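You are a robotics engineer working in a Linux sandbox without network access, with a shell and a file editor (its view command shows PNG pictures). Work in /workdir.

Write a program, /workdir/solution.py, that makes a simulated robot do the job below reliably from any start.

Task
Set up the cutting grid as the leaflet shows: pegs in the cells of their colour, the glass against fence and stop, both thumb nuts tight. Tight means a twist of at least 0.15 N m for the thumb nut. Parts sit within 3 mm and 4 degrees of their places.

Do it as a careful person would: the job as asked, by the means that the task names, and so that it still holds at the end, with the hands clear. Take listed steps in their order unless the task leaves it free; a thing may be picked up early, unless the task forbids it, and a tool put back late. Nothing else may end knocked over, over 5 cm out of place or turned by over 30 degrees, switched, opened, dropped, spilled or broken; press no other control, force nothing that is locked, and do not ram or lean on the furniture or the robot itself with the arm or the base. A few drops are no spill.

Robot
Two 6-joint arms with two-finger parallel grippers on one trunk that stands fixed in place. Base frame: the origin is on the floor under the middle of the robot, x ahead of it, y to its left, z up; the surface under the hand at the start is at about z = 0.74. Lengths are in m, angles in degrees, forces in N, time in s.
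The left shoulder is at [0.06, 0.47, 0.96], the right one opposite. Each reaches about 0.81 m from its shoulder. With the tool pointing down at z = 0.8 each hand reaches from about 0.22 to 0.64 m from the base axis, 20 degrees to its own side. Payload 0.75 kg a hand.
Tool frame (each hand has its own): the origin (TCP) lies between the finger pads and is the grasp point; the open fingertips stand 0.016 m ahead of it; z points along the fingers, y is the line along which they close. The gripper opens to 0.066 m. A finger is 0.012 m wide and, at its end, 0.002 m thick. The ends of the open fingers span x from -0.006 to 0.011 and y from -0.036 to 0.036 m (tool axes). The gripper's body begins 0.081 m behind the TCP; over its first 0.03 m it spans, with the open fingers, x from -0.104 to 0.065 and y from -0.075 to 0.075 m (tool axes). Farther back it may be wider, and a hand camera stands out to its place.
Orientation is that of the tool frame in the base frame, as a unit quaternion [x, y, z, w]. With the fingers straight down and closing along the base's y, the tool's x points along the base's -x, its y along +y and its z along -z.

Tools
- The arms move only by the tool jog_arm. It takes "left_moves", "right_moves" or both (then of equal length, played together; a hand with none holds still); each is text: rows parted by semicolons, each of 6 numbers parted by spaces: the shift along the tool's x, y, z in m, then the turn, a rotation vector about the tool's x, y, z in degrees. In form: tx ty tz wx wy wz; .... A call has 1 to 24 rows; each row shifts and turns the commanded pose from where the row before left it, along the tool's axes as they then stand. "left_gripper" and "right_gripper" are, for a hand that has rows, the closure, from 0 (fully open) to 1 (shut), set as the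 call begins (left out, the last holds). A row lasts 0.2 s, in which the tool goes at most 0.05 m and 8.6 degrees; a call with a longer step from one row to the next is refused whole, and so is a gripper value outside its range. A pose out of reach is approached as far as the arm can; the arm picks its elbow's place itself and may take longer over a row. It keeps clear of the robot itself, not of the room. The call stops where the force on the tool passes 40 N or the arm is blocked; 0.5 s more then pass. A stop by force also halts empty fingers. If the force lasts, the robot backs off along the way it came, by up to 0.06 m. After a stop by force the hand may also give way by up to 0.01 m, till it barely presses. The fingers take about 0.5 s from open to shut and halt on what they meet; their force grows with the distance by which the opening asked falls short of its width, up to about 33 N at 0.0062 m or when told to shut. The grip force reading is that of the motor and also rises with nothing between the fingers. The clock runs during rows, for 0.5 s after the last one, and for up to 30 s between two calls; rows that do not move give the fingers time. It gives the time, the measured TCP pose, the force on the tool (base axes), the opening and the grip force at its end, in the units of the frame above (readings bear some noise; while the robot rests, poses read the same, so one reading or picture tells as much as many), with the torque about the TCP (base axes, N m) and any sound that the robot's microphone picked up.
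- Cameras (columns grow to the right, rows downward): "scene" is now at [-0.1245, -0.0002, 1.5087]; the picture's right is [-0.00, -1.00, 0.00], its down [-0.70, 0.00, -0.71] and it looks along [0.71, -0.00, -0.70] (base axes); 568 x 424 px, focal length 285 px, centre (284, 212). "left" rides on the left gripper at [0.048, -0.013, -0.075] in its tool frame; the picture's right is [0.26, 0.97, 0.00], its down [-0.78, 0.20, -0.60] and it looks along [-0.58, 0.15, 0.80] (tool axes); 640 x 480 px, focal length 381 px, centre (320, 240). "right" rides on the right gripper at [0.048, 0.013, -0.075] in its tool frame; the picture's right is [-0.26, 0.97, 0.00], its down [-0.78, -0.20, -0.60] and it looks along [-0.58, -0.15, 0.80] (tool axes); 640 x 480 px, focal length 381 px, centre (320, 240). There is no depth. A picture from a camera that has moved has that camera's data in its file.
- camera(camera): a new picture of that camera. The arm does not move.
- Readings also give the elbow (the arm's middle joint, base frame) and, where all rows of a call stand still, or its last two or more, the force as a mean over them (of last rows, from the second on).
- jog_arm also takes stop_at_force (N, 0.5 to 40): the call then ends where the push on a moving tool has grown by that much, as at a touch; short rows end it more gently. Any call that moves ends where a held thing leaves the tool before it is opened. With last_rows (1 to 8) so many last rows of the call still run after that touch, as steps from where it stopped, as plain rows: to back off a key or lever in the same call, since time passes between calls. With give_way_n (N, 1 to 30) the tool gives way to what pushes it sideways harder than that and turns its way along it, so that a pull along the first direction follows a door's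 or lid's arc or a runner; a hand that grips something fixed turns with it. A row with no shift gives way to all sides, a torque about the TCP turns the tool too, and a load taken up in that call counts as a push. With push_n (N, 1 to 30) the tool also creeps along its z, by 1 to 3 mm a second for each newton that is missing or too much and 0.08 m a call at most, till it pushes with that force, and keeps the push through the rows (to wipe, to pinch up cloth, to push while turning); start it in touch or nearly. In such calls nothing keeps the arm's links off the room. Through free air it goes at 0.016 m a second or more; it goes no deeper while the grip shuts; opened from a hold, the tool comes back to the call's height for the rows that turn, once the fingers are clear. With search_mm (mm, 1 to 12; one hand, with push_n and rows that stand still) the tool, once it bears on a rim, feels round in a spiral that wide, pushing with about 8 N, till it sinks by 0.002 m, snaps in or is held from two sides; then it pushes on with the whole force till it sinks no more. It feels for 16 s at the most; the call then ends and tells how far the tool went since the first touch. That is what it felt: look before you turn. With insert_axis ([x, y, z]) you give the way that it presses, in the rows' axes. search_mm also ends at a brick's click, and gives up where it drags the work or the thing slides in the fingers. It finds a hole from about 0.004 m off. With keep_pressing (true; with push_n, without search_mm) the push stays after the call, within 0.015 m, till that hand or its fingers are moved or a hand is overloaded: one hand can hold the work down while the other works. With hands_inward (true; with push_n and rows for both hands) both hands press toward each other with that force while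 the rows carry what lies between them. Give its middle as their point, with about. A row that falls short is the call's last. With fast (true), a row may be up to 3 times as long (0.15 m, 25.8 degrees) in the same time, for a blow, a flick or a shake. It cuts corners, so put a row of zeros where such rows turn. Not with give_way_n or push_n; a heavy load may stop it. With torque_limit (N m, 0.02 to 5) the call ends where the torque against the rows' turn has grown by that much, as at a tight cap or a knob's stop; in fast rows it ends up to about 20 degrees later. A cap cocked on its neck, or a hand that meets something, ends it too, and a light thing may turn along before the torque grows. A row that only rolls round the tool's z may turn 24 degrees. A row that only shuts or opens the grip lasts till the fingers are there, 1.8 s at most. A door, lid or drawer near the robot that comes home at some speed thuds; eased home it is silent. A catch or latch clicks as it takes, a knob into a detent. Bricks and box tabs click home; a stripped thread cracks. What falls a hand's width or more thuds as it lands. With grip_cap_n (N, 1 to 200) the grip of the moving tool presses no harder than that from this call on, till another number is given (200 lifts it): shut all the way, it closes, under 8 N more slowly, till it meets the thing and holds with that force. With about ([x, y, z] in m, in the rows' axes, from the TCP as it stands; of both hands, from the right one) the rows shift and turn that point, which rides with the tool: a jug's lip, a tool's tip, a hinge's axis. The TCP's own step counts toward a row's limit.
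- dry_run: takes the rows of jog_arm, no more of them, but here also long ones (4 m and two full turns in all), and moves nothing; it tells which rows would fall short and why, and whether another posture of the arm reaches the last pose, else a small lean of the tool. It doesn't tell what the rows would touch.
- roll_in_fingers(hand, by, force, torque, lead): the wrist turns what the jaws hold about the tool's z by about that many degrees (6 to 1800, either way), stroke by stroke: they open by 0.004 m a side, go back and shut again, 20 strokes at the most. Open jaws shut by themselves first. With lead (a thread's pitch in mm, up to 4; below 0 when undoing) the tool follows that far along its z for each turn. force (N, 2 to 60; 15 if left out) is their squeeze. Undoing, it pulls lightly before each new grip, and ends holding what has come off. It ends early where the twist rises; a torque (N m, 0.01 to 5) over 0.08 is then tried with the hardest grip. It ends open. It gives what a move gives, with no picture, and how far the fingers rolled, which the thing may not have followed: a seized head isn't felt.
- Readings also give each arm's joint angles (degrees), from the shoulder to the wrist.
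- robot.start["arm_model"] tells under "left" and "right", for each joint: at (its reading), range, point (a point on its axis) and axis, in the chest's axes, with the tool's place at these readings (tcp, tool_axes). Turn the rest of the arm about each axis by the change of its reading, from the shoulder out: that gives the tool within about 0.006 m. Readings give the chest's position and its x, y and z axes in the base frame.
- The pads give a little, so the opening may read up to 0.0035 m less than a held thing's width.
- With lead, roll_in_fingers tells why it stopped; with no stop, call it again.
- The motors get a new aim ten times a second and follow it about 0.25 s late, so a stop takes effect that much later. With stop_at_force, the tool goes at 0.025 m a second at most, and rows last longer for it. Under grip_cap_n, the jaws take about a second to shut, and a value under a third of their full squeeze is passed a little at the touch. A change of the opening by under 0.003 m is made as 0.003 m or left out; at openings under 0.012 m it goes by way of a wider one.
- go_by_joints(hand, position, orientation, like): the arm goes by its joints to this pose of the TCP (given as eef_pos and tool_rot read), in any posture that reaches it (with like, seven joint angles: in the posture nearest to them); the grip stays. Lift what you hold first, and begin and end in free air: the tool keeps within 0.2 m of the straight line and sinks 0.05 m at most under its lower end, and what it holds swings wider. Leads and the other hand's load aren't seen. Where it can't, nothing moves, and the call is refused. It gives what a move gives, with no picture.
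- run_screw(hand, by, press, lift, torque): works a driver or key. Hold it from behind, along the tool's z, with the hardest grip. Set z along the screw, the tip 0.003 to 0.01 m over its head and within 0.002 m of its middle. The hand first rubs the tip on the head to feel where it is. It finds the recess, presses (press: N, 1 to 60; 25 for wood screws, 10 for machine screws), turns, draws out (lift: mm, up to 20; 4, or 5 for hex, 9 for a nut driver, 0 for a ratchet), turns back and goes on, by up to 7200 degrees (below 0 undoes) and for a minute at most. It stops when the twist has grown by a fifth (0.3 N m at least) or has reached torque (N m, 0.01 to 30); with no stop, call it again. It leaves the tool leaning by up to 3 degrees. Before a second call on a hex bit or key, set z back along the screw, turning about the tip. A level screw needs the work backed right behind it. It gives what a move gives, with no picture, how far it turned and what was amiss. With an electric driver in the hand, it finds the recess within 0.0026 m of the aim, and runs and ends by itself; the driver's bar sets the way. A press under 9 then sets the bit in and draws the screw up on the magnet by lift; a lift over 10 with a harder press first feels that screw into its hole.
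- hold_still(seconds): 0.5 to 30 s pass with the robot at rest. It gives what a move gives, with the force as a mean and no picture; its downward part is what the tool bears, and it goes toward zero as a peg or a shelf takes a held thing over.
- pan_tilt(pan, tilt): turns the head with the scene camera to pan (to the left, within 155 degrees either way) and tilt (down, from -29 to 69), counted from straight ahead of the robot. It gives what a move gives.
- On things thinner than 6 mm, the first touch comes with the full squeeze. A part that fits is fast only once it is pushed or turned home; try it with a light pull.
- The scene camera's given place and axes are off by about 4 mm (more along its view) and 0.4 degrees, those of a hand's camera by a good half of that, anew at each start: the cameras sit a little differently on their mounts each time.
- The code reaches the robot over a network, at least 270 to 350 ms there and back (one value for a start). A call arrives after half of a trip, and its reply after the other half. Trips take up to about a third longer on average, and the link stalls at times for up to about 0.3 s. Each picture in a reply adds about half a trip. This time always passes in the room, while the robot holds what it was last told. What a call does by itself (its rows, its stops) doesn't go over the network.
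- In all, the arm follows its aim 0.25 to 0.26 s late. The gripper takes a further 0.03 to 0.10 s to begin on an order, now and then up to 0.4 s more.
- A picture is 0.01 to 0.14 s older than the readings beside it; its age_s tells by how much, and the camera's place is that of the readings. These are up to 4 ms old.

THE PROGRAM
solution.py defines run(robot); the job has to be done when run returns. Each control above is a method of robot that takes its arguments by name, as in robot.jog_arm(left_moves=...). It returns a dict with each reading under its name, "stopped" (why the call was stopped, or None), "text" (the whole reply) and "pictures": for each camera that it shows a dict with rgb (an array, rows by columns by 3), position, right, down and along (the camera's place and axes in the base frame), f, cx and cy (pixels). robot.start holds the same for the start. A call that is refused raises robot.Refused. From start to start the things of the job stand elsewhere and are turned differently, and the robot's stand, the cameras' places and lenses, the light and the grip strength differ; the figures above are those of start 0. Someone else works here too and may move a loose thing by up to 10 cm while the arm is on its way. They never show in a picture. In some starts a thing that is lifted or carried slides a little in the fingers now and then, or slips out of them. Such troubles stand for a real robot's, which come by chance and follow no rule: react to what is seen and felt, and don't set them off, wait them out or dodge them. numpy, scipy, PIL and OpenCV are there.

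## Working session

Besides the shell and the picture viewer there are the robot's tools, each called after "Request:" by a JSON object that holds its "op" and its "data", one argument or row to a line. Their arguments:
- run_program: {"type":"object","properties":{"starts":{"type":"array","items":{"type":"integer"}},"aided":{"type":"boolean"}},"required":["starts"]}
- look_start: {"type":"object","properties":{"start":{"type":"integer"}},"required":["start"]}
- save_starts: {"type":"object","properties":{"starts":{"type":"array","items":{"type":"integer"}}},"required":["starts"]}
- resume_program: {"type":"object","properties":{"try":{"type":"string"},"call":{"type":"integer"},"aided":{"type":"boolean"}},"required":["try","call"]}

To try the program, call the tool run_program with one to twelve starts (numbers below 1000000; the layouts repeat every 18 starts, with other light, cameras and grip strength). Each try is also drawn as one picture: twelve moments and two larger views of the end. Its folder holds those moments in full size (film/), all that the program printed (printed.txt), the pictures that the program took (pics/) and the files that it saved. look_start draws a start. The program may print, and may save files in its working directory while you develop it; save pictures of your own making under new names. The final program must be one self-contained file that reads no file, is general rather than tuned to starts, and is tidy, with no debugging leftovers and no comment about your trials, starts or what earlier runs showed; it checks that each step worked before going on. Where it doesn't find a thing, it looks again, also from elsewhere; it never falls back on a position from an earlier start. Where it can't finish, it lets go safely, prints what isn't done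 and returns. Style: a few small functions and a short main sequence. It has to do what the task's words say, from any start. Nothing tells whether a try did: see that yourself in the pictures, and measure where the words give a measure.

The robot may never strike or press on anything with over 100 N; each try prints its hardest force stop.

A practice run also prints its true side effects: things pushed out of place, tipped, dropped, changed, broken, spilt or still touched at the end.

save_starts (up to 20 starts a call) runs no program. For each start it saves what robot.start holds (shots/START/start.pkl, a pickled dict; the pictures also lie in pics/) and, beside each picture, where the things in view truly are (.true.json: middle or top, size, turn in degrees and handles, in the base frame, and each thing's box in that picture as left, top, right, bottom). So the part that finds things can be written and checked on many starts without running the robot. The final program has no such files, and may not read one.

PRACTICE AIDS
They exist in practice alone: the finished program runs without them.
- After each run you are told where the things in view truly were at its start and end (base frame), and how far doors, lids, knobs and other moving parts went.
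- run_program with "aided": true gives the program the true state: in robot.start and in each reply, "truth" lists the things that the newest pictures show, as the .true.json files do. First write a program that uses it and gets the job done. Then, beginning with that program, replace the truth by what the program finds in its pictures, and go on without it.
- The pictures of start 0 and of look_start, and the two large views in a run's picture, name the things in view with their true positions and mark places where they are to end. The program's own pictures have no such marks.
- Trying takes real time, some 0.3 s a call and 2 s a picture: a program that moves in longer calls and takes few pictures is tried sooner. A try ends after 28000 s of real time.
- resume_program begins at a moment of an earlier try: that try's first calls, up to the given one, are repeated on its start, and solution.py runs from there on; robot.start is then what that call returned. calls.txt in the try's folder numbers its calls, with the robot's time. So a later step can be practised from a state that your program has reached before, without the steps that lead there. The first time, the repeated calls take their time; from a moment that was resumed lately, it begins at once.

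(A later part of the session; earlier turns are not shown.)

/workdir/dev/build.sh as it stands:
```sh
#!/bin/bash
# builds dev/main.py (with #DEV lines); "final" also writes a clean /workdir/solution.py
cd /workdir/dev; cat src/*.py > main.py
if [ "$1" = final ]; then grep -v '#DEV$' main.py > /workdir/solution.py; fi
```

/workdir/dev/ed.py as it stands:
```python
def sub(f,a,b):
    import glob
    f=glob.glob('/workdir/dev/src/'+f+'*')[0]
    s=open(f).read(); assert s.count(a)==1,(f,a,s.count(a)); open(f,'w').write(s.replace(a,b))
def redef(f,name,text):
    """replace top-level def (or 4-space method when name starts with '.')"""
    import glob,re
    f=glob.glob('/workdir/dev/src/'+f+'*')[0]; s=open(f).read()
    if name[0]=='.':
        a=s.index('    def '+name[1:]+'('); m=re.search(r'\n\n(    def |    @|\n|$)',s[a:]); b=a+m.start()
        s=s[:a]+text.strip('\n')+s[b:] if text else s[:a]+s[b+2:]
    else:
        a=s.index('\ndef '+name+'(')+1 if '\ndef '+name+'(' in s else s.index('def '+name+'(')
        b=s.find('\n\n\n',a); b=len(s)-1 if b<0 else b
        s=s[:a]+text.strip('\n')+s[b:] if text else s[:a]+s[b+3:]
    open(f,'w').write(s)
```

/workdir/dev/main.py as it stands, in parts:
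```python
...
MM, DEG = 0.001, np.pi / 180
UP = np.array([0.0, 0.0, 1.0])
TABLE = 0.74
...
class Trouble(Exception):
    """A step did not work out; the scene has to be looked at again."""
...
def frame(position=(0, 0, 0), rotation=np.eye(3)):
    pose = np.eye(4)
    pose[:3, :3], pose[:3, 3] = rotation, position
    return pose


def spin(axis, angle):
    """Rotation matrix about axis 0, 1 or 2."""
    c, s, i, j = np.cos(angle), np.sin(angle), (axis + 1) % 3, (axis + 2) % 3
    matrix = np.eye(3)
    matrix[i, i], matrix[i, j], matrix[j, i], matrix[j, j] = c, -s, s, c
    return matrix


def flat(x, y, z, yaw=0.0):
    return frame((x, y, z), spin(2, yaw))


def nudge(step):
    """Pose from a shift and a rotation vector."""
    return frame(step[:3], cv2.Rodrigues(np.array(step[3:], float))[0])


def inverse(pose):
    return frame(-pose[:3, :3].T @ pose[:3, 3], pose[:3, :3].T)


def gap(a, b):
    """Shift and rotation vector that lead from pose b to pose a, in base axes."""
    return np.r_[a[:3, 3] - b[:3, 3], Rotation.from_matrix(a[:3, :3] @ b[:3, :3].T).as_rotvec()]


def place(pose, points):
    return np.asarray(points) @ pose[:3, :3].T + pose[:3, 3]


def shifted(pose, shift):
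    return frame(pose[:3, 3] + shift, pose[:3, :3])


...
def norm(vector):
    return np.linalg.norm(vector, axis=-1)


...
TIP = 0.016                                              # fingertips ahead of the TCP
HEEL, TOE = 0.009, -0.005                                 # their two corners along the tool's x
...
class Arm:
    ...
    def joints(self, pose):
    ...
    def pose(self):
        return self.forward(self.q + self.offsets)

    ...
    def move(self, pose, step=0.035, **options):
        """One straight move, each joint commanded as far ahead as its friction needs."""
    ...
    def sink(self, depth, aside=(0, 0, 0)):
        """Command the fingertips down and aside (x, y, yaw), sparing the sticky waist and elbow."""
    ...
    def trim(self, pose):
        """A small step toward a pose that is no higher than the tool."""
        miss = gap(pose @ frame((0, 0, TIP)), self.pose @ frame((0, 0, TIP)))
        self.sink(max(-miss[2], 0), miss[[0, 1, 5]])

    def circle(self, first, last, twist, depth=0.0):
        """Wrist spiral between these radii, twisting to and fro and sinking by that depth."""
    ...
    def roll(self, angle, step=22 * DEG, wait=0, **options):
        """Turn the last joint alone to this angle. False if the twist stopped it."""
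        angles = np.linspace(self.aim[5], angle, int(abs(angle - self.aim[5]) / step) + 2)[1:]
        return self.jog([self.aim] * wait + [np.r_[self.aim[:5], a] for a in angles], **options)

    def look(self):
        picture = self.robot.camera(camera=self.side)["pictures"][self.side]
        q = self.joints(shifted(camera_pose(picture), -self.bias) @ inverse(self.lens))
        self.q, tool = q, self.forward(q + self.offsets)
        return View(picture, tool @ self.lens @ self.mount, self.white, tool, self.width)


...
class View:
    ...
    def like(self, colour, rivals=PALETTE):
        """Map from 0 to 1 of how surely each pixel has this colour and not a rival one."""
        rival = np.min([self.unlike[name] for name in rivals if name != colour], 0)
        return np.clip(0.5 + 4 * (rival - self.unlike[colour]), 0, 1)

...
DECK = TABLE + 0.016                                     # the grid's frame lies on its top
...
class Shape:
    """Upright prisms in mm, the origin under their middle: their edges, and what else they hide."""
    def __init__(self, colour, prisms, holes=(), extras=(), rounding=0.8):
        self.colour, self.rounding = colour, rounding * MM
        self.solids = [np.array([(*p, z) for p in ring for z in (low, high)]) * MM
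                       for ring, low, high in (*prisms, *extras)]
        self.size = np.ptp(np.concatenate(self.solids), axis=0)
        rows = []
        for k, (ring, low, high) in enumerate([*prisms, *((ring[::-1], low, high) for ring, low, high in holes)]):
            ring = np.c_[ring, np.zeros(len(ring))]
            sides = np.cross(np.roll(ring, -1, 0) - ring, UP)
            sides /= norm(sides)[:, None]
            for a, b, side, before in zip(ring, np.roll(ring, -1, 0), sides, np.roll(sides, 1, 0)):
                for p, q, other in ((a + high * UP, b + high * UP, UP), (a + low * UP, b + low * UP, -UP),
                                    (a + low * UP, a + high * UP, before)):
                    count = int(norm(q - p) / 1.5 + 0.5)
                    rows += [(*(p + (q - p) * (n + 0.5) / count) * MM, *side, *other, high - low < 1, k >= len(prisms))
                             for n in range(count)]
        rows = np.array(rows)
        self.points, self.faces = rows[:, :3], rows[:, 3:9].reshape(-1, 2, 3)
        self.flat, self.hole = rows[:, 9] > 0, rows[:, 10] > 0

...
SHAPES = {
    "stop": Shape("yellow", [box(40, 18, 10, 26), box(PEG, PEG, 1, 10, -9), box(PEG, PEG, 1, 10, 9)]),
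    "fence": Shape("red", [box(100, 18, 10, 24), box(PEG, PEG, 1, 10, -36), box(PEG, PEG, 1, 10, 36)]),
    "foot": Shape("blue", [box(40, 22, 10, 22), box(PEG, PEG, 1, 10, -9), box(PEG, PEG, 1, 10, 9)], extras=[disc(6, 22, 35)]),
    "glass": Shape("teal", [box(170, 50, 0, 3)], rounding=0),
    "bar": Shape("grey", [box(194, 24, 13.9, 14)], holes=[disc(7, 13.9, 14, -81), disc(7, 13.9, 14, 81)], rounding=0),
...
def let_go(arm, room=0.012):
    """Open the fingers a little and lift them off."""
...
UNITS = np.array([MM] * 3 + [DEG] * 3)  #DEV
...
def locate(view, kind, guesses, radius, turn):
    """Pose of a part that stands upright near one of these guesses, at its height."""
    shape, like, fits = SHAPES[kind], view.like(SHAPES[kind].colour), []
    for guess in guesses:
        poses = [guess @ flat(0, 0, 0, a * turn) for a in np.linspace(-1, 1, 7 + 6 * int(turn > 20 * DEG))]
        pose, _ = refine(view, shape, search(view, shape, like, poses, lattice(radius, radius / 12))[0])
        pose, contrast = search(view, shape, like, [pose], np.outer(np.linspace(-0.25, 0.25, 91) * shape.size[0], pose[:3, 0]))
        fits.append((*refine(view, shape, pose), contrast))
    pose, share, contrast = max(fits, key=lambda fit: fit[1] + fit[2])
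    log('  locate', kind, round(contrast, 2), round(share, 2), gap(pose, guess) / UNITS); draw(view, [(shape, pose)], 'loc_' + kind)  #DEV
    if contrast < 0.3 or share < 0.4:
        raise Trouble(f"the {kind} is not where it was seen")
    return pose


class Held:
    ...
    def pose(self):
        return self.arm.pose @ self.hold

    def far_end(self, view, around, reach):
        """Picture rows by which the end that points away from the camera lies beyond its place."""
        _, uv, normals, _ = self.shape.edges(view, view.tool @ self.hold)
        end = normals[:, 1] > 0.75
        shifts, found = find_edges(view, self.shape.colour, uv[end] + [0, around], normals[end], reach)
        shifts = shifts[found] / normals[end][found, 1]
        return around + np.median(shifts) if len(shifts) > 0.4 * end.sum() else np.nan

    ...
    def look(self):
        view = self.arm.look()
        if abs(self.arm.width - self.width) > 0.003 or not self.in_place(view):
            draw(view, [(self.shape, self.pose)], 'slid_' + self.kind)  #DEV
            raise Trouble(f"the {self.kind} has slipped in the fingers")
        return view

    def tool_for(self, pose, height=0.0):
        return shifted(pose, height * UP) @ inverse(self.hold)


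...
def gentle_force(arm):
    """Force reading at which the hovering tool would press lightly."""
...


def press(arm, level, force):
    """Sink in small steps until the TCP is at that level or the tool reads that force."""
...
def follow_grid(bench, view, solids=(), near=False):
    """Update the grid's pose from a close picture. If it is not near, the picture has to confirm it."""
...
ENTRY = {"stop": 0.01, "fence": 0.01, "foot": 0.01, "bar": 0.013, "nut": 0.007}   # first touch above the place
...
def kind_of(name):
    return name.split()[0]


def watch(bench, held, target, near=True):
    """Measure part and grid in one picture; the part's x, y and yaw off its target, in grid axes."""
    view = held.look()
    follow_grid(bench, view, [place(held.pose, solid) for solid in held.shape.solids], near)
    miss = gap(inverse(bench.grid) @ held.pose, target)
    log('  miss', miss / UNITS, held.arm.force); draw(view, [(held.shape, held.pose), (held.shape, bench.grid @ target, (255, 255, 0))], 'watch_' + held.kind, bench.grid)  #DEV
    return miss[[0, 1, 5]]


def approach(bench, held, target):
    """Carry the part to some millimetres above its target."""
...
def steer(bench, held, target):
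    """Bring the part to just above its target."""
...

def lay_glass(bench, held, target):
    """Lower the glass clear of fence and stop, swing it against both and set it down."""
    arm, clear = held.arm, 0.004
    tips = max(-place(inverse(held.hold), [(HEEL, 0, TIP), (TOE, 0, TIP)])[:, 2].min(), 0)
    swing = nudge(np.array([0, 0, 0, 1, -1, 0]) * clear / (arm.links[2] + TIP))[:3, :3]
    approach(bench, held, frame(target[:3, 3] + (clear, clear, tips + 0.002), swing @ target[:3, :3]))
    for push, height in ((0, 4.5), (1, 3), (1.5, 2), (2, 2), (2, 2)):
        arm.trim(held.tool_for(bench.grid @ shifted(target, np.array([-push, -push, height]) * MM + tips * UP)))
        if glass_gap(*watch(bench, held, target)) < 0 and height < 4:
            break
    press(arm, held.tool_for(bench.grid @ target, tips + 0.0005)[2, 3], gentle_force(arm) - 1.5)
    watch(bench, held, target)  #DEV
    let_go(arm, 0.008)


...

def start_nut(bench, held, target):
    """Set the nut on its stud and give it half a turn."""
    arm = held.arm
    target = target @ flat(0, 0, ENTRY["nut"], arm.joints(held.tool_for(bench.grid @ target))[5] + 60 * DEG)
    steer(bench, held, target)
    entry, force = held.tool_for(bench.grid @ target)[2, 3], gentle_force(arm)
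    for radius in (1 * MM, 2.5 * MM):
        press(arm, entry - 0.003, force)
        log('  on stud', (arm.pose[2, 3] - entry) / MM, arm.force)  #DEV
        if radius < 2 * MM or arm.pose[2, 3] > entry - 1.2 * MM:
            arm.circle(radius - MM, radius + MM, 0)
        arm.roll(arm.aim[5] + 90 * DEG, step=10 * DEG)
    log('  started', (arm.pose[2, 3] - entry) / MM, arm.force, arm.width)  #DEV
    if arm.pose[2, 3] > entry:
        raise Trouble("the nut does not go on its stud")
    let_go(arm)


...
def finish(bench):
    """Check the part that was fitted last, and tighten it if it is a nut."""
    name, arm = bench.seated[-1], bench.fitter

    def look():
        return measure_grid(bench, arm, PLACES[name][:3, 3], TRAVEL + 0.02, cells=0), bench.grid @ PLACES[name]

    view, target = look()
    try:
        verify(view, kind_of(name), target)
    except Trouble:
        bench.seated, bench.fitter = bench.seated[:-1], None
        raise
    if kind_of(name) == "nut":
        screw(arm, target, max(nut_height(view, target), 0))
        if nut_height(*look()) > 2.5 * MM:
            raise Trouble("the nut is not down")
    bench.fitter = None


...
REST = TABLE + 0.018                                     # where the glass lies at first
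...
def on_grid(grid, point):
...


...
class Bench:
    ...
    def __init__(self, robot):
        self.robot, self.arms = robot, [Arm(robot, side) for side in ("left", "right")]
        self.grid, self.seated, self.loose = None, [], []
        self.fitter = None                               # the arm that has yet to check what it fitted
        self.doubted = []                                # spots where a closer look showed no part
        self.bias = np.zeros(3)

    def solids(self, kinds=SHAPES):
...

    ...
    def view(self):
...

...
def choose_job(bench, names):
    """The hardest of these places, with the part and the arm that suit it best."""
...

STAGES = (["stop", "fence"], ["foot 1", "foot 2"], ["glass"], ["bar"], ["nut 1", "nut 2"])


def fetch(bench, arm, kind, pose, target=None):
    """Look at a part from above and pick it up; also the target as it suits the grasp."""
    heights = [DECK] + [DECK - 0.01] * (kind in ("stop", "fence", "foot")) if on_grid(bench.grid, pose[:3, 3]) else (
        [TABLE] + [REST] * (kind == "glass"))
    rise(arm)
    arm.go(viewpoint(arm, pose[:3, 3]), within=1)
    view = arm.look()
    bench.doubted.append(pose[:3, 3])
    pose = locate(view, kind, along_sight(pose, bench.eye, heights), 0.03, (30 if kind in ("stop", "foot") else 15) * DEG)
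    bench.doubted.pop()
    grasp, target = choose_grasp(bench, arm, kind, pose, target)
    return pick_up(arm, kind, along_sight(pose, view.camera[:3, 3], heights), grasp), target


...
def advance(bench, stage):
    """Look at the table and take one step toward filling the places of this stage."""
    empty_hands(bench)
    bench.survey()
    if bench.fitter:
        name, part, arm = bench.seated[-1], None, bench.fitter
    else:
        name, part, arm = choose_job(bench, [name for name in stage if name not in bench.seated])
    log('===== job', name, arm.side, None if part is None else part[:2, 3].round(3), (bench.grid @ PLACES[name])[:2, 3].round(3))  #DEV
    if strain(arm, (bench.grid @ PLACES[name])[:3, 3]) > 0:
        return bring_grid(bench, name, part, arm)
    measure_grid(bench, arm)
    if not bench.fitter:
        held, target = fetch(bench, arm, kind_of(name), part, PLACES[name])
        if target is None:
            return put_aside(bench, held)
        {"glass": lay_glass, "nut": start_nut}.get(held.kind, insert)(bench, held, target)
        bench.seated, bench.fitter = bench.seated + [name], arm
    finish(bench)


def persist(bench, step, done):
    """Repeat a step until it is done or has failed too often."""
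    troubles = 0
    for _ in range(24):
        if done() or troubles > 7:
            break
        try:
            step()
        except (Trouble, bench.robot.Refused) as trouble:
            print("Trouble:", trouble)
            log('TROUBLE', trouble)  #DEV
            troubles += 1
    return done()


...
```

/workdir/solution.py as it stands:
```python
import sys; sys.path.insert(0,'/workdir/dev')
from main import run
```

```bash
cd /workdir/dev; grep -l "left the tool" ../runs/*/jog.txt | xargs grep -c "left the tool"; cat > /tmp/e4.py <<'EOF'
from ed import *
sub('e','''        self.size = np.ptp(np.concatenate(self.solids), axis=0)
''','''        self.size = np.ptp(np.concatenate(self.solids), axis=0)
        self.body = Shape(colour, prisms[:1], extras=extras) if len(prisms) > 1 else self   # without the pegs
''')
sub('g','''    shape, like, fits = SHAPES[kind], view.like(SHAPES[kind].colour), []
    for guess in guesses:
''','''    like, fits = view.like(SHAPES[kind].colour), []
    for guess in guesses:
        shape = SHAPES[kind].body if TABLE + 0.003 < guess[2, 3] < DECK - 0.005 else SHAPES[kind]
''')
redef('i','lay_glass','''
def lay_glass(bench, held, target):
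    """Lower the glass clear of fence and stop, swing it against both and set it down."""
    arm, clear = held.arm, 0.004
    tips = max(-place(inverse(held.hold), [(HEEL, 0, TIP), (TOE, 0, TIP)])[:, 2].min(), 0)
    swing = nudge(np.array([0, 0, 0, 1, -1, 0]) * clear / (arm.links[2] + TIP))[:3, :3]
    approach(bench, held, frame(target[:3, 3] + (clear, clear, tips + 0.002), swing @ target[:3, :3]))
    for push, height in ((0, 4.5), (1, 3), (2, 2), (2.5, 2)):
        arm.trim(held.tool_for(bench.grid @ shifted(target, np.array([-push, -push / 2, height]) * MM + tips * UP)))
        follow_grid(bench, arm.look(), held.solids(), near=True)
        log('  miss', gap(inverse(bench.grid) @ held.pose, target) / UNITS, arm.force)  #DEV
    press(arm, held.tool_for(bench.grid @ target, tips + 0.0005)[2, 3], gentle_force(arm) - 1.5)
    let_go(arm, 0.008)
''')
sub('i','[place(held.pose, solid) for solid in held.shape.solids]','held.solids()')
sub('g','''    def far_end(''','''    def solids(self):
        return [place(self.pose, solid) for solid in self.shape.solids]

    def far_end(''')
redef('i','start_nut','''
def has_caught(bench, held, target):
    """Pull lightly on the nut and sway it: once its thread has caught, the grid sways along."""
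    arm, misses = held.arm, []
    across = 0.003 * spin(2, arm.q[0])[:2, 1]
    watch(bench, held, target)  #DEV
    arm.move(shifted(arm.pose, 0.002 * UP))
    for share in (1, -2):
        arm.sink(0, (*share * across, 0))
        misses.append(watch(bench, held, target))
    arm.sink(0, (*across, 0))
    log('  sway', round(norm((misses[0] - misses[1])[:2]) / MM, 1))  #DEV
    return norm((misses[0] - misses[1])[:2]) < 0.003


def start_nut(bench, held, target):
    """Set the nut on its stud and turn it until the thread has caught."""
    arm = held.arm
    target = target @ flat(0, 0, ENTRY["nut"], arm.joints(held.tool_for(bench.grid @ target))[5] + 60 * DEG)
    for _ in range(3):
        steer(bench, held, target)
        level, force = held.tool_for(bench.grid @ target, -0.003)[2, 3], gentle_force(arm)
        for _ in range(2):
            press(arm, level, force)
            log('  on stud', (arm.pose[2, 3] - level) / MM - 3, arm.force)  #DEV
            arm.circle(0, 0.002, 0)
            arm.roll(arm.aim[5] + 90 * DEG, step=10 * DEG)
        log('  started', (arm.pose[2, 3] - level) / MM - 3, arm.force, arm.width)  #DEV
        level = arm.pose[2, 3]
        if has_caught(bench, held, target):
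            press(arm, level, force)
            return let_go(arm)
        arm.roll(-100 * DEG)
    raise Trouble("the nut does not go on its stud")
''')
sub('i','''        bench.seated, bench.fitter = bench.seated[:-1], None
        raise
''','''        bench.seated, bench.fitter = bench.seated[:-1], None
        bench.misfit = None if kind_of(name) == "nut" else (name, target, arm)
        raise
''')
sub('j','''        self.doubted = []  ''','''        self.misfit = None                               # the job of refitting a part that failed its check
        self.doubted = []  ''')
sub('k','''        name, part, arm = choose_job(bench, [name for name in stage if name not in bench.seated])
''','''        name, part, arm = bench.misfit or choose_job(bench, [name for name in stage if name not in bench.seated])
    bench.misfit = None
''')
sub('k','''    heights = [DECK] + [DECK - 0.01] * (kind in ("stop", "fence", "foot")) if on_grid(bench.grid, pose[:3, 3]) else (
        [TABLE] + [REST] * (kind == "glass"))
''','''    heights = DECK + MM * np.array(LEVELS[kind]) if on_grid(bench.grid, pose[:3, 3]) else [TABLE] + [REST] * (kind == "glass")
''')
sub('k','''["nut 1", "nut 2"])
''','''["nut 1", "nut 2"])
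LEVELS = {"stop": (0, -10), "fence": (0, -10), "foot": (0, -10),   # mm above the grid at which a part may rest
          "glass": (0,), "bar": (2, 17), "nut": (-4, 2)}
''')
sub('k','''    for _ in range(24):
        if done() or troubles > 7:''','''    for _ in range(32):
        if done() or troubles > 11:''')
EOF
PYTHONPATH=. python /tmp/e4.py; ./build.sh; python -c "import main"; ./cn 053 42
```

```text
../runs/032_start4/jog.txt:1
../runs/052_start45/jog.txt:3
../runs/053_start51/jog.txt:1
../runs/053_start55/jog.txt:1
../runs/053_start68/jog.txt:1
51 128.2 s hold_still | SAVED ['stop', 'fence'] t 128.2
142 301.0 s hold_still | SAVED ['foot 1', 'foot 2'] t 301.0
266 560.9 s hold_still | SAVED ['glass'] t 560.9
350 723.2 s hold_still | SAVED ['bar'] t 723.2
418 860.5 s hold_still | SAVED ['nut 1', 'nut 2'] t 860.5
```

```bash
cd /workdir/dev; for r in 052_start45 053_start51 053_start55 053_start68; do grep -B2 -A3 "left the tool" ../runs/$r/jog.txt | cut -c1-230 | sed -E 's/aim \[[^]]*\] lag \[[^]]*\]//' | cut -c1-150; grep -c TILT ../runs/$r/log.txt; done; ./lx 053 51 "stop has slipped" 8 8 | cut -c1-110
```

```text
left 6  [446.5 353.3 769.1] [-1.3  1.3  3.8] 0.03 0.0168 {'left_gripper': 1.0} None []
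left 7  [446.5 353.2 795.6] [-0.4  1.3 -7.2] 0.03 0.0168 {} None []
left 6  [447.7 352.2 840.2] [-3.2  0.5 -1.4] -0.01 0.0 {} stopped in row 6 (left hand): the held thing left the tool; the commanded pose is n
left 18  [449.9 173.  845.4] [-9.4  7.1  1. ] -0.07 0.0 {} None []
left 4  [448.1 172.3 825.4] [ 1.6 -1.3  4.2] 0.0 0.0 {} None []
left 4  [445.5 173.  820.4] [ 1.3 -0.1  3.5] -0.03 0.0 {} None []
--
left 7  [648.  332.8 789.8] [ 1.8  0.8 -6.4] -0.14 0.049 {} None []
left 6  [646.  332.8 825.8] [-0.1  0.1 -5.9] -0.13 0.049 {} None []
left 18  [495.5 228.5 830.8] [-5.   4.3 -0.3] -0.04 0.0 {} stopped in row 13 (left hand): the held thing left the tool; the comma
left 4  [495.8 228.7 831. ] [-3.9  2.4 -0.9] -0.03 0.066 {'left_gripper': 0.0} None []
left 39  [356.9 439.2 949.6] [10.5 -2.5  0.6] 0.02 0.066 {} None []
left 39  [ 274.   563.  1007.2] [ 7.4  1.9 -1.4] 0.01 0.066 {} None []
--
left 5  [455.8 213.5 783.9] [1.2 0.8 4.9] -0.02 0.049 {} None []
left 6  [453.2 213.2 827.3] [ 0.8  0.  -7.5] -0.07 0.049 {} None []
left 17  [298.3 505.  970.9] [-2.9 -0.3 -1.3] -0.03 0.0 {} stopped in row 13 (left hand): the held thing left the tool; the commanded pose is
left 4  [298.4 505.  971. ] [-2.2 -0.4 -1.3] 0.01 0.0658 {'left_gripper': 0.0} None []
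left 7  [270.9 558.3 999.9] [ 0.9 -1.  -5.6] -0.02 0.0658 {} None []
left 18  [369.6 235.9 883.3] [-7.2  5.8  0.6] -0.01 0.0658 {} None []
11
right 4  [482.2 -95.2 760.5] [0.8 0.  3.1] 0.03 0.0418 {} None []
right 6  [482.1 -95.1 760.2] [-8.3 -7.6  4.9] 0.04 0.0235 {'right_gripper': 1.0} None []
right 8  [483.8 -94.  788.8] [-9.1 -7.6  0.2] 0.03 0.0 {} stopped in row 8 (right hand): the held thing left the tool; the commanded pose is now th
right 7  [489.3 -88.6 854.8] [-0.1  0.2 -6.6] 0.01 0.0 {} None []
right 4  [490.1 -88.3 858. ] [ 8.   6.9 -3.3] 0.05 0.0659 {'right_gripper': 0.0} None []
right 21  [ 270.9 -560.8 1005.8] [ 2.9 -0.6 -5.5] -0.05 0.0659 {} None []
0
left 4  [366.6   3.  772. ] [-2.8  3.6  6. ] -0.02 0.0655 {} None []
left 6  [366.6   2.4 772.1] [-3.6  5.4  6.1] -0.02 0.049 {'left_gripper': 1.0} None []
left 7  [367.9   1.1 801.9] [  7.2 -11.    0.5] -0.01 0.0 {} stopped in row 7 (left hand): the held thing left the tool; the commanded pose i
left 6  [371.1  -1.6 855.5] [-2.3  2.1 -6.5] 0.03 0.0 {} None []
left 4  [372.4  -2.3 861.1] [-3.2  2.3 -4.6] 0.03 0.0658 {'left_gripper': 0.0} None []
left 26  [ 262.   556.3 1002.4] [-3.2 -1.8 -6. ] 0.04 0.0658 {} None []
0
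right 7  [ 414.  -484.7  785.3] [-1.9  1.  -9.2] -0.03 0.0235 {} None []
right 6  [ 414.4 -485.3  838.7] [-0.4  0.9 -8. ] -0.05 0.0235 {} None []
right 18  [ 407.  -387.   839.8] [6.4 0.7 1. ] 0.09 0.0 {} stopped in row 5 (right hand): the held thing left the tool; the commanded p
right 4  [ 406.1 -387.9  839.6] [-2.4 -1.  -0.1] -0.02 0.0658 {'right_gripper': 0.0} None []
right 15  [ 265.3 -556.9 1000.6] [ 1.3  0.3 -6.7] -0.02 0.0658 {} None []
right 20  [292.  -76.6 879.5] [ -5.6 -11.8  -0.6] -0.05 0.0658 {} None []
0
  grasp 0.2 along 0.0 pitch 0 [-24.78  40.37  97.8    0.    41.83  25.48] [-61.08  45.79  85.41   0.02  48.78 
  locate stop 1.0 1.0 [-0.4  -0.12  0.    0.   -0.   -0.01] [d016]
   press 1.5 [ 2.7 -1.7  4.7]
   press -0.2 [ 1.3 -1.5  4.3]
  at grasp [-0.35  0.25  0.29 -0.17 -0.24  0.19] [ 1.3 -1.5  4.3]
  gripped stop 0.0167 [ 0.    0.13  0.   -0.28  0.   -0.18] row -2.8177815372195285 [d017]
  in hand stop 0.0167 -0.22
  in hand stop 0.0167 nan [d018]
TROUBLE the stop has slipped in the fingers
===== aside stop False [0.42 0.48]
   press 5.8 [-3.5  0.5  5.2]
   press 5.6 [-5.6 -0.7 12.6]
TRUTH grid(387 71 -6) fence[-81 -46 -10 0]
  survey [ 0.32  0.86 -0.46]
  scene stop [(array([0.42, 0.47]), 1.78)]
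  scene foot [(array([ 0.47, -0.23]), 1.83), (array([0.28, 0.27]), 1.69)]
  scene glass [(array([0.59, 0.31]), 1.82)]
```

```bash
cd /workdir/dev; grep -h "TILT" ../runs/052_start45/log.txt | sed -E 's/(fence|stop|foot|glass)\[[^]]*\]//g' | uniq | cut -c1-140; grep -h "TRUTH" ../runs/053_start68/log.txt | tail -8 | head -3 | cut -c1-200; grep -B3 -A6 "left the tool" ../runs/052_start45/jog.txt | head -0; W=110 ./lx 052 45 "TROUBLE" 6 7
```

```text
TRUTH grid(502 84 -85) TILT fence 5 at [0.283, 0.56, 0.978] 
TRUTH grid(463 207 -84)   TILT foot 4 at [0.273, 0.561, 0.986]
TRUTH grid(464 207 -84)    TILT foot 6 at [0.272, 0.561, 0.983]
TRUTH grid(465 206 -84)      TILT glass 14 at [0.511, 0.261, 0.763]
TRUTH grid(465 205 -84)     TILT glass 180 at [0.265, 0.51, 0.741]
TRUTH grid(371 -10 -6) fence[-82 -45 -10 0] stop[-118 -0 -10 0] foot[-1 -81 -10 0] foot[-1 81 -10 0] glass[-23 -10 0 0]
TRUTH grid(371 -10 -6) fence[-82 -45 -10 0] stop[-118 -0 -10 0] foot[-1 -81 -10 0] foot[-1 81 -10 0] glass[-23 -10 0 0]
TRUTH grid(371 -9 -6) fence[-81 -46 -10 0] stop[-118 -1 -10 0] foot[0 -80 -10 0] foot[-1 81 -10 0] glass[-22 -11 0 0] bar[1 1 4 0]
  grasp 0.6 along -0.014 pitch 0 [-17.06  41.3   96.21   0.    42.49 -28.1 ] [-37.56  52.17  73.09   0.    54.
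  locate fence 1.0 1.0 [-0.05  0.29  0.   -0.   -0.   -0.04] [d014]
   press -0.2 [-4.8  1.2  3.9]
  at grasp [-1.07  0.93  0.28  0.21  0.44  0.1 ] [-4.8  1.2  3.9]
  gripped fence 0.0168 [ 0.    1.4   0.   -0.25 -0.   -0.19] row 2.788842042296662 [d015]
  in hand fence 0.0168 -0.13 [d016]
TROUBLE the fence has slipped in the fingers
TRUTH grid(502 84 -85) stop[-117 -1 -10 0]
  survey [ 0.91 -1.28 -0.32]
  scene fence [(array([0.38, 0.33]), 1.73)]
  scene foot [(array([0.36, 0.44]), 1.81), (array([0.33, 0.1 ]), 1.82)]
  scene glass [(array([0.66, 0.34]), 1.75)]
  scene bar [(array([ 0.31, -0.14]), 1.8)]
  scene nut [(array([ 0.41, -0.18]), 1.73), (array([ 0.39, -0.12]), 1.73)] [d017]
```

Request:
{"op": "run_program", "data": {
  "starts": [42,44,45,66,55,54,56,57,59,60,61,62],
  "aided": true
}}

```text
start 42: the program ran to its end; ended at 1574 s after 734 calls; force stops 0; side effects: none; picture: runs/054_start42/film.png
truly, at the start (base frame, m): waffle cutting grid middle [0.429, 0.07, 0.748], turned -91.0 degrees; squaring fence middle [0.304, 0.327, 0.752], turned -56.0 degrees; glass stop middle [0.555, 0.319, 0.753], turned -24.0 degrees; bar foot middle [0.498, 0.302, 0.757], turned -11.0 degrees; bar foot middle [0.502, -0.187, 0.757], turned -74.0 degrees; long teal glass strip middle [0.467, 0.431, 0.759], turned -92.0 degrees; guide bar middle [0.482, -0.317, 0.747], turned -87.0 degrees; thumb nut middle [0.601, -0.031, 0.748], turned -56.0 degrees; thumb nut middle [0.332, -0.217, 0.748], turned 0.0 degrees; strip rest middle [0.467, 0.431, 0.749], turned -92.0 degrees
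truly, at the end (base frame, m): waffle cutting grid middle [0.345, -0.065, 0.748], turned -92.0 degrees; squaring fence middle [0.302, 0.017, 0.758], turned -92.0 degrees; glass stop middle [0.348, 0.052, 0.759], turned -92.0 degrees; bar foot middle [0.426, -0.067, 0.763], turned -92.0 degrees; long teal glass strip middle [0.335, -0.042, 0.757], turned -92.0 degrees; guide bar middle [0.345, -0.065, 0.767], turned -91.0 degrees; thumb nut middle [0.264, -0.063, 0.782], turned 175.0 degrees; thumb nut middle [0.426, -0.067, 0.782], turned -169.0 degrees; strip rest middle [0.467, 0.431, 0.749], turned -92.0 degrees
Trouble: the bar is not where it was seen
The cutting grid is set up.

start 44: the program ran to its end; ended at 1810 s after 850 calls; force stops 0; side effects: none; picture: runs/054_start44/film.png
truly, at the start (base frame, m): waffle cutting grid middle [0.423, 0.103, 0.748], turned -95.0 degrees; squaring fence middle [0.347, 0.403, 0.752], turned 151.0 degrees; glass stop middle [0.42, 0.333, 0.753], turned -149.0 degrees; bar foot middle [0.473, 0.37, 0.757], turned 115.0 degrees; bar foot middle [0.5, -0.231, 0.757], turned 23.0 degrees; long teal glass strip middle [0.554, 0.361, 0.759], turned -98.0 degrees; guide bar middle [0.638, -0.234, 0.747], turned -140.0 degrees; thumb nut middle [0.588, -0.092, 0.748], turned 94.0 degrees; thumb nut middle [0.336, -0.094, 0.748], turned 112.0 degrees; strip rest middle [0.554, 0.361, 0.749], turned -98.0 degrees
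truly, at the end (base frame, m): waffle cutting grid middle [0.343, -0.046, 0.748], turned -95.0 degrees; squaring fence middle [0.306, 0.039, 0.758], turned 85.0 degrees; glass stop middle [0.354, 0.071, 0.759], turned -95.0 degrees; bar foot middle [0.424, -0.054, 0.763], turned 84.0 degrees; bar foot middle [0.262, -0.038, 0.763], turned 84.0 degrees; long teal glass strip middle [0.334, -0.022, 0.757], turned -96.0 degrees; guide bar middle [0.343, -0.047, 0.767], turned -95.0 degrees; thumb nut middle [0.262, -0.038, 0.782], turned 78.0 degrees; thumb nut middle [0.424, -0.054, 0.782], turned 57.0 degrees; strip rest middle [0.554, 0.361, 0.749], turned -98.0 degrees
Trouble: the bar is not where it was seen
Trouble: the bar does not go in
The cutting grid is set up.

start 45: the program ran to its end; ended at 1880 s after 905 calls; force stops 0; side effects: none; picture: runs/054_start45/film.png
truly, at the start (base frame, m): waffle cutting grid middle [0.502, 0.084, 0.748], turned -85.0 degrees; squaring fence middle [0.463, 0.355, 0.752], turned -169.0 degrees; glass stop middle [0.452, 0.298, 0.753], turned -28.0 degrees; bar foot middle [0.368, 0.44, 0.757], turned 17.0 degrees; bar foot middle [0.329, 0.098, 0.757], turned 104.0 degrees; long teal glass strip middle [0.662, 0.349, 0.759], turned -118.0 degrees; guide bar middle [0.311, -0.145, 0.747], turned 2.0 degrees; thumb nut middle [0.393, -0.123, 0.748], turned -59.0 degrees; thumb nut middle [0.414, -0.187, 0.748], turned -71.0 degrees
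truly, at the end (base frame, m): waffle cutting grid middle [0.345, -0.072, 0.748], turned -85.0 degrees; squaring fence middle [0.293, 0.005, 0.758], turned 95.0 degrees; glass stop middle [0.334, 0.045, 0.759], turned -85.0 degrees; bar foot middle [0.426, -0.064, 0.763], turned -85.0 degrees; bar foot middle [0.265, -0.079, 0.763], turned 94.0 degrees; long teal glass strip middle [0.333, -0.05, 0.757], turned -85.0 degrees; guide bar middle [0.346, -0.072, 0.767], turned -84.0 degrees; thumb nut middle [0.265, -0.079, 0.782], turned -30.0 degrees; thumb nut middle [0.426, -0.064, 0.782], turned -43.0 degrees
Trouble: the stop has slipped in the fingers
Trouble: the glass has slipped in the fingers
Trouble: the bar has slipped in the fingers
The cutting grid is set up.

start 66: the program ran to its end; ended at 1554 s after 726 calls; force stops 0; side effects: none; picture: runs/054_start66/film.png
truly, at the start (base frame, m): waffle cutting grid middle [0.438, -0.031, 0.748], turned -22.0 degrees; squaring fence middle [0.326, 0.255, 0.752], turned 95.0 degrees; glass stop middle [0.406, 0.167, 0.753], turned -137.0 degrees; bar foot middle [0.446, 0.272, 0.757], turned -10.0 degrees; bar foot middle [0.332, -0.307, 0.757], turned 98.0 degrees; long teal glass strip middle [0.567, 0.238, 0.759], turned -117.0 degrees; guide bar middle [0.537, -0.342, 0.747], turned 5.0 degrees; thumb nut middle [0.378, -0.323, 0.748], turned -171.0 degrees; thumb nut middle [0.431, -0.282, 0.748], turned -120.0 degrees
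truly, at the end (base frame, m): waffle cutting grid middle [0.401, -0.142, 0.748], turned -23.0 degrees; squaring fence middle [0.309, -0.152, 0.758], turned 157.0 degrees; glass stop middle [0.294, -0.096, 0.759], turned 157.0 degrees; bar foot middle [0.433, -0.068, 0.763], turned -24.0 degrees; bar foot middle [0.369, -0.217, 0.763], turned -24.0 degrees; long teal glass strip middle [0.377, -0.143, 0.757], turned 157.0 degrees; guide bar middle [0.401, -0.142, 0.767], turned -23.0 degrees; thumb nut middle [0.433, -0.068, 0.782], turned -136.0 degrees; thumb nut middle [0.369, -0.217, 0.782], turned -85.0 degrees
The cutting grid is set up.

start 55: the program ran to its end; ended at 2241 s after 1047 calls; force stops 0; side effects: none; picture: runs/054_start55/film.png
truly, at the start (base frame, m): waffle cutting grid middle [0.43, 0.106, 0.748], turned 12.0 degrees; squaring fence middle [0.331, 0.502, 0.752], turned -127.0 degrees; glass stop middle [0.421, 0.283, 0.753], turned 5.0 degrees; bar foot middle [0.341, 0.317, 0.757], turned 174.0 degrees; bar foot middle [0.525, -0.126, 0.757], turned -7.0 degrees; long teal glass strip middle [0.561, 0.396, 0.759], turned -89.0 degrees; guide bar middle [0.607, -0.231, 0.747], turned -128.0 degrees; thumb nut middle [0.593, -0.116, 0.748], turned -26.0 degrees; thumb nut middle [0.39, -0.097, 0.748], turned 145.0 degrees
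truly, at the end (base frame, m): waffle cutting grid middle [0.38, -0.091, 0.748], turned 12.0 degrees; squaring fence middle [0.309, -0.152, 0.758], turned -169.0 degrees; glass stop middle [0.265, -0.115, 0.759], turned 11.0 degrees; bar foot middle [0.396, -0.171, 0.763], turned -170.0 degrees; bar foot middle [0.364, -0.012, 0.763], turned 11.0 degrees; long teal glass strip middle [0.36, -0.107, 0.757], turned 11.0 degrees; guide bar middle [0.38, -0.091, 0.767], turned 11.0 degrees; thumb nut middle [0.396, -0.171, 0.782], turned -55.0 degrees; thumb nut middle [0.364, -0.012, 0.782], turned 97.0 degrees; strip rest middle [0.561, 0.396, 0.749], turned -89.0 degrees
Trouble: the fence has slipped in the fingers
Trouble: the stop has slipped in the fingers
Trouble: the stop has slipped in the fingers
Trouble: the glass has slipped in the fingers
Trouble: the bar has slipped in the fingers
Trouble: the bar has slipped in the fingers
Trouble: the bar has slipped in the fingers
The cutting grid is set up.

start 54: the program ran to its end; ended at 1419 s after 662 calls; force stops 0; side effects: none; picture: runs/054_start54/film.png
truly, at the start (base frame, m): waffle cutting grid middle [0.442, 0.059, 0.748], turned -89.0 degrees; squaring fence middle [0.465, 0.409, 0.752], turned 10.0 degrees; glass stop middle [0.401, 0.3, 0.753], turned 136.0 degrees; bar foot middle [0.291, 0.423, 0.757], turned 175.0 degrees; bar foot middle [0.347, -0.175, 0.757], turned -10.0 degrees; long teal glass strip middle [0.567, 0.329, 0.759], turned -92.0 degrees; guide bar middle [0.464, -0.308, 0.747], turned -58.0 degrees; thumb nut middle [0.53, -0.143, 0.748], turned -130.0 degrees; thumb nut middle [0.587, -0.15, 0.748], turned -90.0 degrees; strip rest middle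 [0.567, 0.329, 0.749], turned -92.0 degrees; cutting grid leaflet middle [0.749, 0.125, 0.873], turned -81.0 degrees
truly, at the end (base frame, m): waffle cutting grid middle [0.329, -0.05, 0.748], turned -88.0 degrees; squaring fence middle [0.282, 0.03, 0.758], turned -88.0 degrees; glass stop middle [0.326, 0.068, 0.759], turned 92.0 degrees; bar foot middle [0.41, -0.047, 0.763], turned 91.0 degrees; bar foot middle [0.248, -0.052, 0.763], turned 90.0 degrees; long teal glass strip middle [0.318, -0.027, 0.757], turned -89.0 degrees; guide bar middle [0.329, -0.049, 0.767], turned -88.0 degrees; thumb nut middle [0.41, -0.047, 0.782], turned -117.0 degrees; thumb nut middle [0.248, -0.052, 0.782], turned -97.0 degrees
Trouble: the foot is not where it was seen
The cutting grid is set up.

start 56: the program ran to its end; ended at 1548 s after 719 calls; force stops 0; side effects: none; picture: runs/054_start56/film.png
truly, at the start (base frame, m): waffle cutting grid middle [0.491, 0.047, 0.748], turned -96.0 degrees; squaring fence middle [0.333, 0.345, 0.752], turned 41.0 degrees; glass stop middle [0.462, 0.313, 0.753], turned 77.0 degrees; bar foot middle [0.461, 0.422, 0.757], turned 149.0 degrees; bar foot middle [0.321, -0.087, 0.757], turned -145.0 degrees; long teal glass strip middle [0.539, 0.356, 0.759], turned -94.0 degrees; guide bar middle [0.589, -0.3, 0.747], turned 63.0 degrees; thumb nut middle [0.496, -0.171, 0.748], turned 27.0 degrees; thumb nut middle [0.345, -0.216, 0.748], turned -104.0 degrees; strip rest middle [0.539, 0.356, 0.749], turned -94.0 degrees
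truly, at the end (base frame, m): waffle cutting grid middle [0.336, -0.056, 0.748], turned -98.0 degrees; squaring fence middle [0.302, 0.03, 0.758], turned -98.0 degrees; glass stop middle [0.351, 0.06, 0.759], turned 82.0 degrees; bar foot middle [0.416, -0.067, 0.763], turned 81.0 degrees; bar foot middle [0.255, -0.046, 0.763], turned -98.0 degrees; long teal glass strip middle [0.328, -0.032, 0.757], turned -98.0 degrees; guide bar middle [0.336, -0.056, 0.767], turned 83.0 degrees; thumb nut middle [0.255, -0.046, 0.782], turned 83.0 degrees; thumb nut middle [0.416, -0.067, 0.782], turned -78.0 degrees; strip rest middle [0.539, 0.356, 0.749], turned -94.0 degrees
The cutting grid is set up.

start 57: the program ran to its end; ended at 1526 s after 732 calls; force stops 0; side effects: none; picture: runs/054_start57/film.png
truly, at the start (base frame, m): waffle cutting grid middle [0.503, 0.109, 0.748], turned -84.0 degrees; squaring fence middle [0.294, 0.282, 0.752], turned 94.0 degrees; glass stop middle [0.502, 0.301, 0.753], turned 39.0 degrees; bar foot middle [0.422, 0.365, 0.757], turned -132.0 degrees; bar foot middle [0.568, -0.261, 0.757], turned 58.0 degrees; long teal glass strip middle [0.608, 0.396, 0.759], turned -100.0 degrees; guide bar middle [0.476, -0.165, 0.747], turned 110.0 degrees; thumb nut middle [0.271, -0.041, 0.748], turned 24.0 degrees; thumb nut middle [0.461, -0.27, 0.748], turned -24.0 degrees
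truly, at the end (base frame, m): waffle cutting grid middle [0.357, -0.074, 0.748], turned -85.0 degrees; squaring fence middle [0.305, 0.002, 0.758], turned 95.0 degrees; glass stop middle [0.346, 0.043, 0.759], turned 95.0 degrees; bar foot middle [0.438, -0.067, 0.763], turned 95.0 degrees; bar foot middle [0.276, -0.082, 0.763], turned 94.0 degrees; long teal glass strip middle [0.344, -0.052, 0.757], turned 95.0 degrees; guide bar middle [0.357, -0.074, 0.767], turned 96.0 degrees; thumb nut middle [0.438, -0.067, 0.782], turned -164.0 degrees; thumb nut middle [0.276, -0.082, 0.782], turned -57.0 degrees
Trouble: the foot has slipped in the fingers
The cutting grid is set up.

start 59: the program ran to its end; ended at 1702 s after 801 calls; force stops 0; side effects: none; picture: runs/054_start59/film.png
truly, at the start (base frame, m): waffle cutting grid middle [0.51, 0.001, 0.748], turned -100.0 degrees; squaring fence middle [0.309, 0.263, 0.752], turned -86.0 degrees; glass stop middle [0.407, 0.232, 0.753], turned 88.0 degrees; bar foot middle [0.502, 0.343, 0.757], turned 77.0 degrees; bar foot middle [0.686, -0.284, 0.757], turned -151.0 degrees; long teal glass strip middle [0.59, 0.296, 0.759], turned -90.0 degrees; guide bar middle [0.344, -0.316, 0.747], turned 163.0 degrees; thumb nut middle [0.498, -0.229, 0.748], turned 76.0 degrees; thumb nut middle [0.47, -0.327, 0.748], turned 48.0 degrees
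truly, at the end (base frame, m): waffle cutting grid middle [0.372, -0.093, 0.748], turned -99.0 degrees; squaring fence middle [0.34, -0.007, 0.758], turned -99.0 degrees; glass stop middle [0.389, 0.022, 0.759], turned 81.0 degrees; bar foot middle [0.292, -0.081, 0.763], turned 80.0 degrees; bar foot middle [0.452, -0.106, 0.763], turned -100.0 degrees; long teal glass strip middle [0.364, -0.069, 0.757], turned -99.0 degrees; guide bar middle [0.373, -0.093, 0.767], turned 81.0 degrees; thumb nut middle [0.452, -0.106, 0.782], turned -76.0 degrees; thumb nut middle [0.292, -0.081, 0.782], turned 93.0 degrees
The cutting grid is set up.

start 60: the program ran to its end; ended at 1763 s after 822 calls; force stops 0; side effects: none; picture: runs/054_start60/film.png
truly, at the start (base frame, m): waffle cutting grid middle [0.429, 0.07, 0.748], turned -91.0 degrees; squaring fence middle [0.304, 0.327, 0.752], turned -56.0 degrees; glass stop middle [0.555, 0.319, 0.753], turned -24.0 degrees; bar foot middle [0.498, 0.302, 0.757], turned -11.0 degrees; bar foot middle [0.502, -0.187, 0.757], turned -74.0 degrees; long teal glass strip middle [0.467, 0.431, 0.759], turned -92.0 degrees; guide bar middle [0.482, -0.317, 0.747], turned -87.0 degrees; thumb nut middle [0.601, -0.031, 0.748], turned -56.0 degrees; thumb nut middle [0.332, -0.217, 0.748], turned 0.0 degrees
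truly, at the end (base frame, m): waffle cutting grid middle [0.352, -0.059, 0.748], turned -91.0 degrees; squaring fence middle [0.309, 0.023, 0.758], turned -91.0 degrees; glass stop middle [0.355, 0.058, 0.759], turned -92.0 degrees; bar foot middle [0.433, -0.061, 0.763], turned -92.0 degrees; bar foot middle [0.271, -0.057, 0.763], turned -93.0 degrees; long teal glass strip middle [0.342, -0.036, 0.757], turned -92.0 degrees; guide bar middle [0.353, -0.06, 0.767], turned -91.0 degrees; thumb nut middle [0.271, -0.057, 0.782], turned -103.0 degrees; thumb nut middle [0.433, -0.061, 0.782], turned -4.0 degrees; strip rest middle [0.467, 0.431, 0.749], turned -92.0 degrees
Trouble: the fence has slipped in the fingers
Trouble: the foot has slipped in the fingers
The cutting grid is set up.

start 61: the program ran to its end; ended at 1864 s after 869 calls; force stops 0; side effects: none; picture: runs/054_start61/film.png
truly, at the start (base frame, m): waffle cutting grid middle [0.469, 0.076, 0.748], turned 84.0 degrees; squaring fence middle [0.404, 0.421, 0.752], turned -67.0 degrees; glass stop middle [0.413, 0.321, 0.753], turned -118.0 degrees; bar foot middle [0.344, 0.373, 0.757], turned -71.0 degrees; bar foot middle [0.361, -0.225, 0.757], turned 55.0 degrees; long teal glass strip middle [0.564, 0.383, 0.759], turned -90.0 degrees; guide bar middle [0.621, -0.275, 0.747], turned 118.0 degrees; thumb nut middle [0.442, -0.114, 0.748], turned -108.0 degrees; thumb nut middle [0.618, -0.172, 0.748], turned -63.0 degrees
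truly, at the end (base frame, m): waffle cutting grid middle [0.353, -0.048, 0.748], turned 83.0 degrees; squaring fence middle [0.389, -0.134, 0.758], turned -97.0 degrees; glass stop middle [0.34, -0.164, 0.759], turned -97.0 degrees; bar foot middle [0.434, -0.058, 0.763], turned -98.0 degrees; long teal glass strip middle [0.362, -0.072, 0.757], turned -97.0 degrees; guide bar middle [0.354, -0.049, 0.767], turned 83.0 degrees; thumb nut middle [0.434, -0.058, 0.782], turned -65.0 degrees; thumb nut middle [0.273, -0.038, 0.782], turned -78.0 degrees; strip rest middle [0.564, 0.383, 0.749], turned -90.0 degrees
Trouble: the fence has slipped in the fingers
Trouble: the glass has slipped in the fingers
Trouble: the bar has slipped in the fingers
The cutting grid is set up.

start 62: the program ran to its end; ended at 1644 s after 790 calls; force stops 0; side effects: none; picture: runs/054_start62/film.png
truly, at the start (base frame, m): waffle cutting grid middle [0.423, 0.103, 0.748], turned -95.0 degrees; squaring fence middle [0.347, 0.403, 0.752], turned 151.0 degrees; glass stop middle [0.42, 0.333, 0.753], turned -149.0 degrees; bar foot middle [0.473, 0.37, 0.757], turned 115.0 degrees; bar foot middle [0.5, -0.231, 0.757], turned 23.0 degrees; long teal glass strip middle [0.554, 0.36, 0.759], turned -98.0 degrees; guide bar middle [0.638, -0.234, 0.747], turned -140.0 degrees; thumb nut middle [0.588, -0.092, 0.748], turned 94.0 degrees; thumb nut middle [0.336, -0.094, 0.748], turned 112.0 degrees
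truly, at the end (base frame, m): waffle cutting grid middle [0.335, -0.054, 0.748], turned -98.0 degrees; squaring fence middle [0.301, 0.032, 0.758], turned 82.0 degrees; glass stop middle [0.351, 0.062, 0.759], turned -98.0 degrees; bar foot middle [0.416, -0.065, 0.763], turned 81.0 degrees; bar foot middle [0.255, -0.043, 0.763], turned 82.0 degrees; long teal glass strip middle [0.327, -0.03, 0.757], turned -98.0 degrees; guide bar middle [0.336, -0.054, 0.767], turned -98.0 degrees; thumb nut middle [0.255, -0.043, 0.782], turned -14.0 degrees; thumb nut middle [0.416, -0.065, 0.782], turned 101.0 degrees; strip rest middle [0.554, 0.36, 0.749], turned -98.0 degrees
The cutting grid is set up.
```

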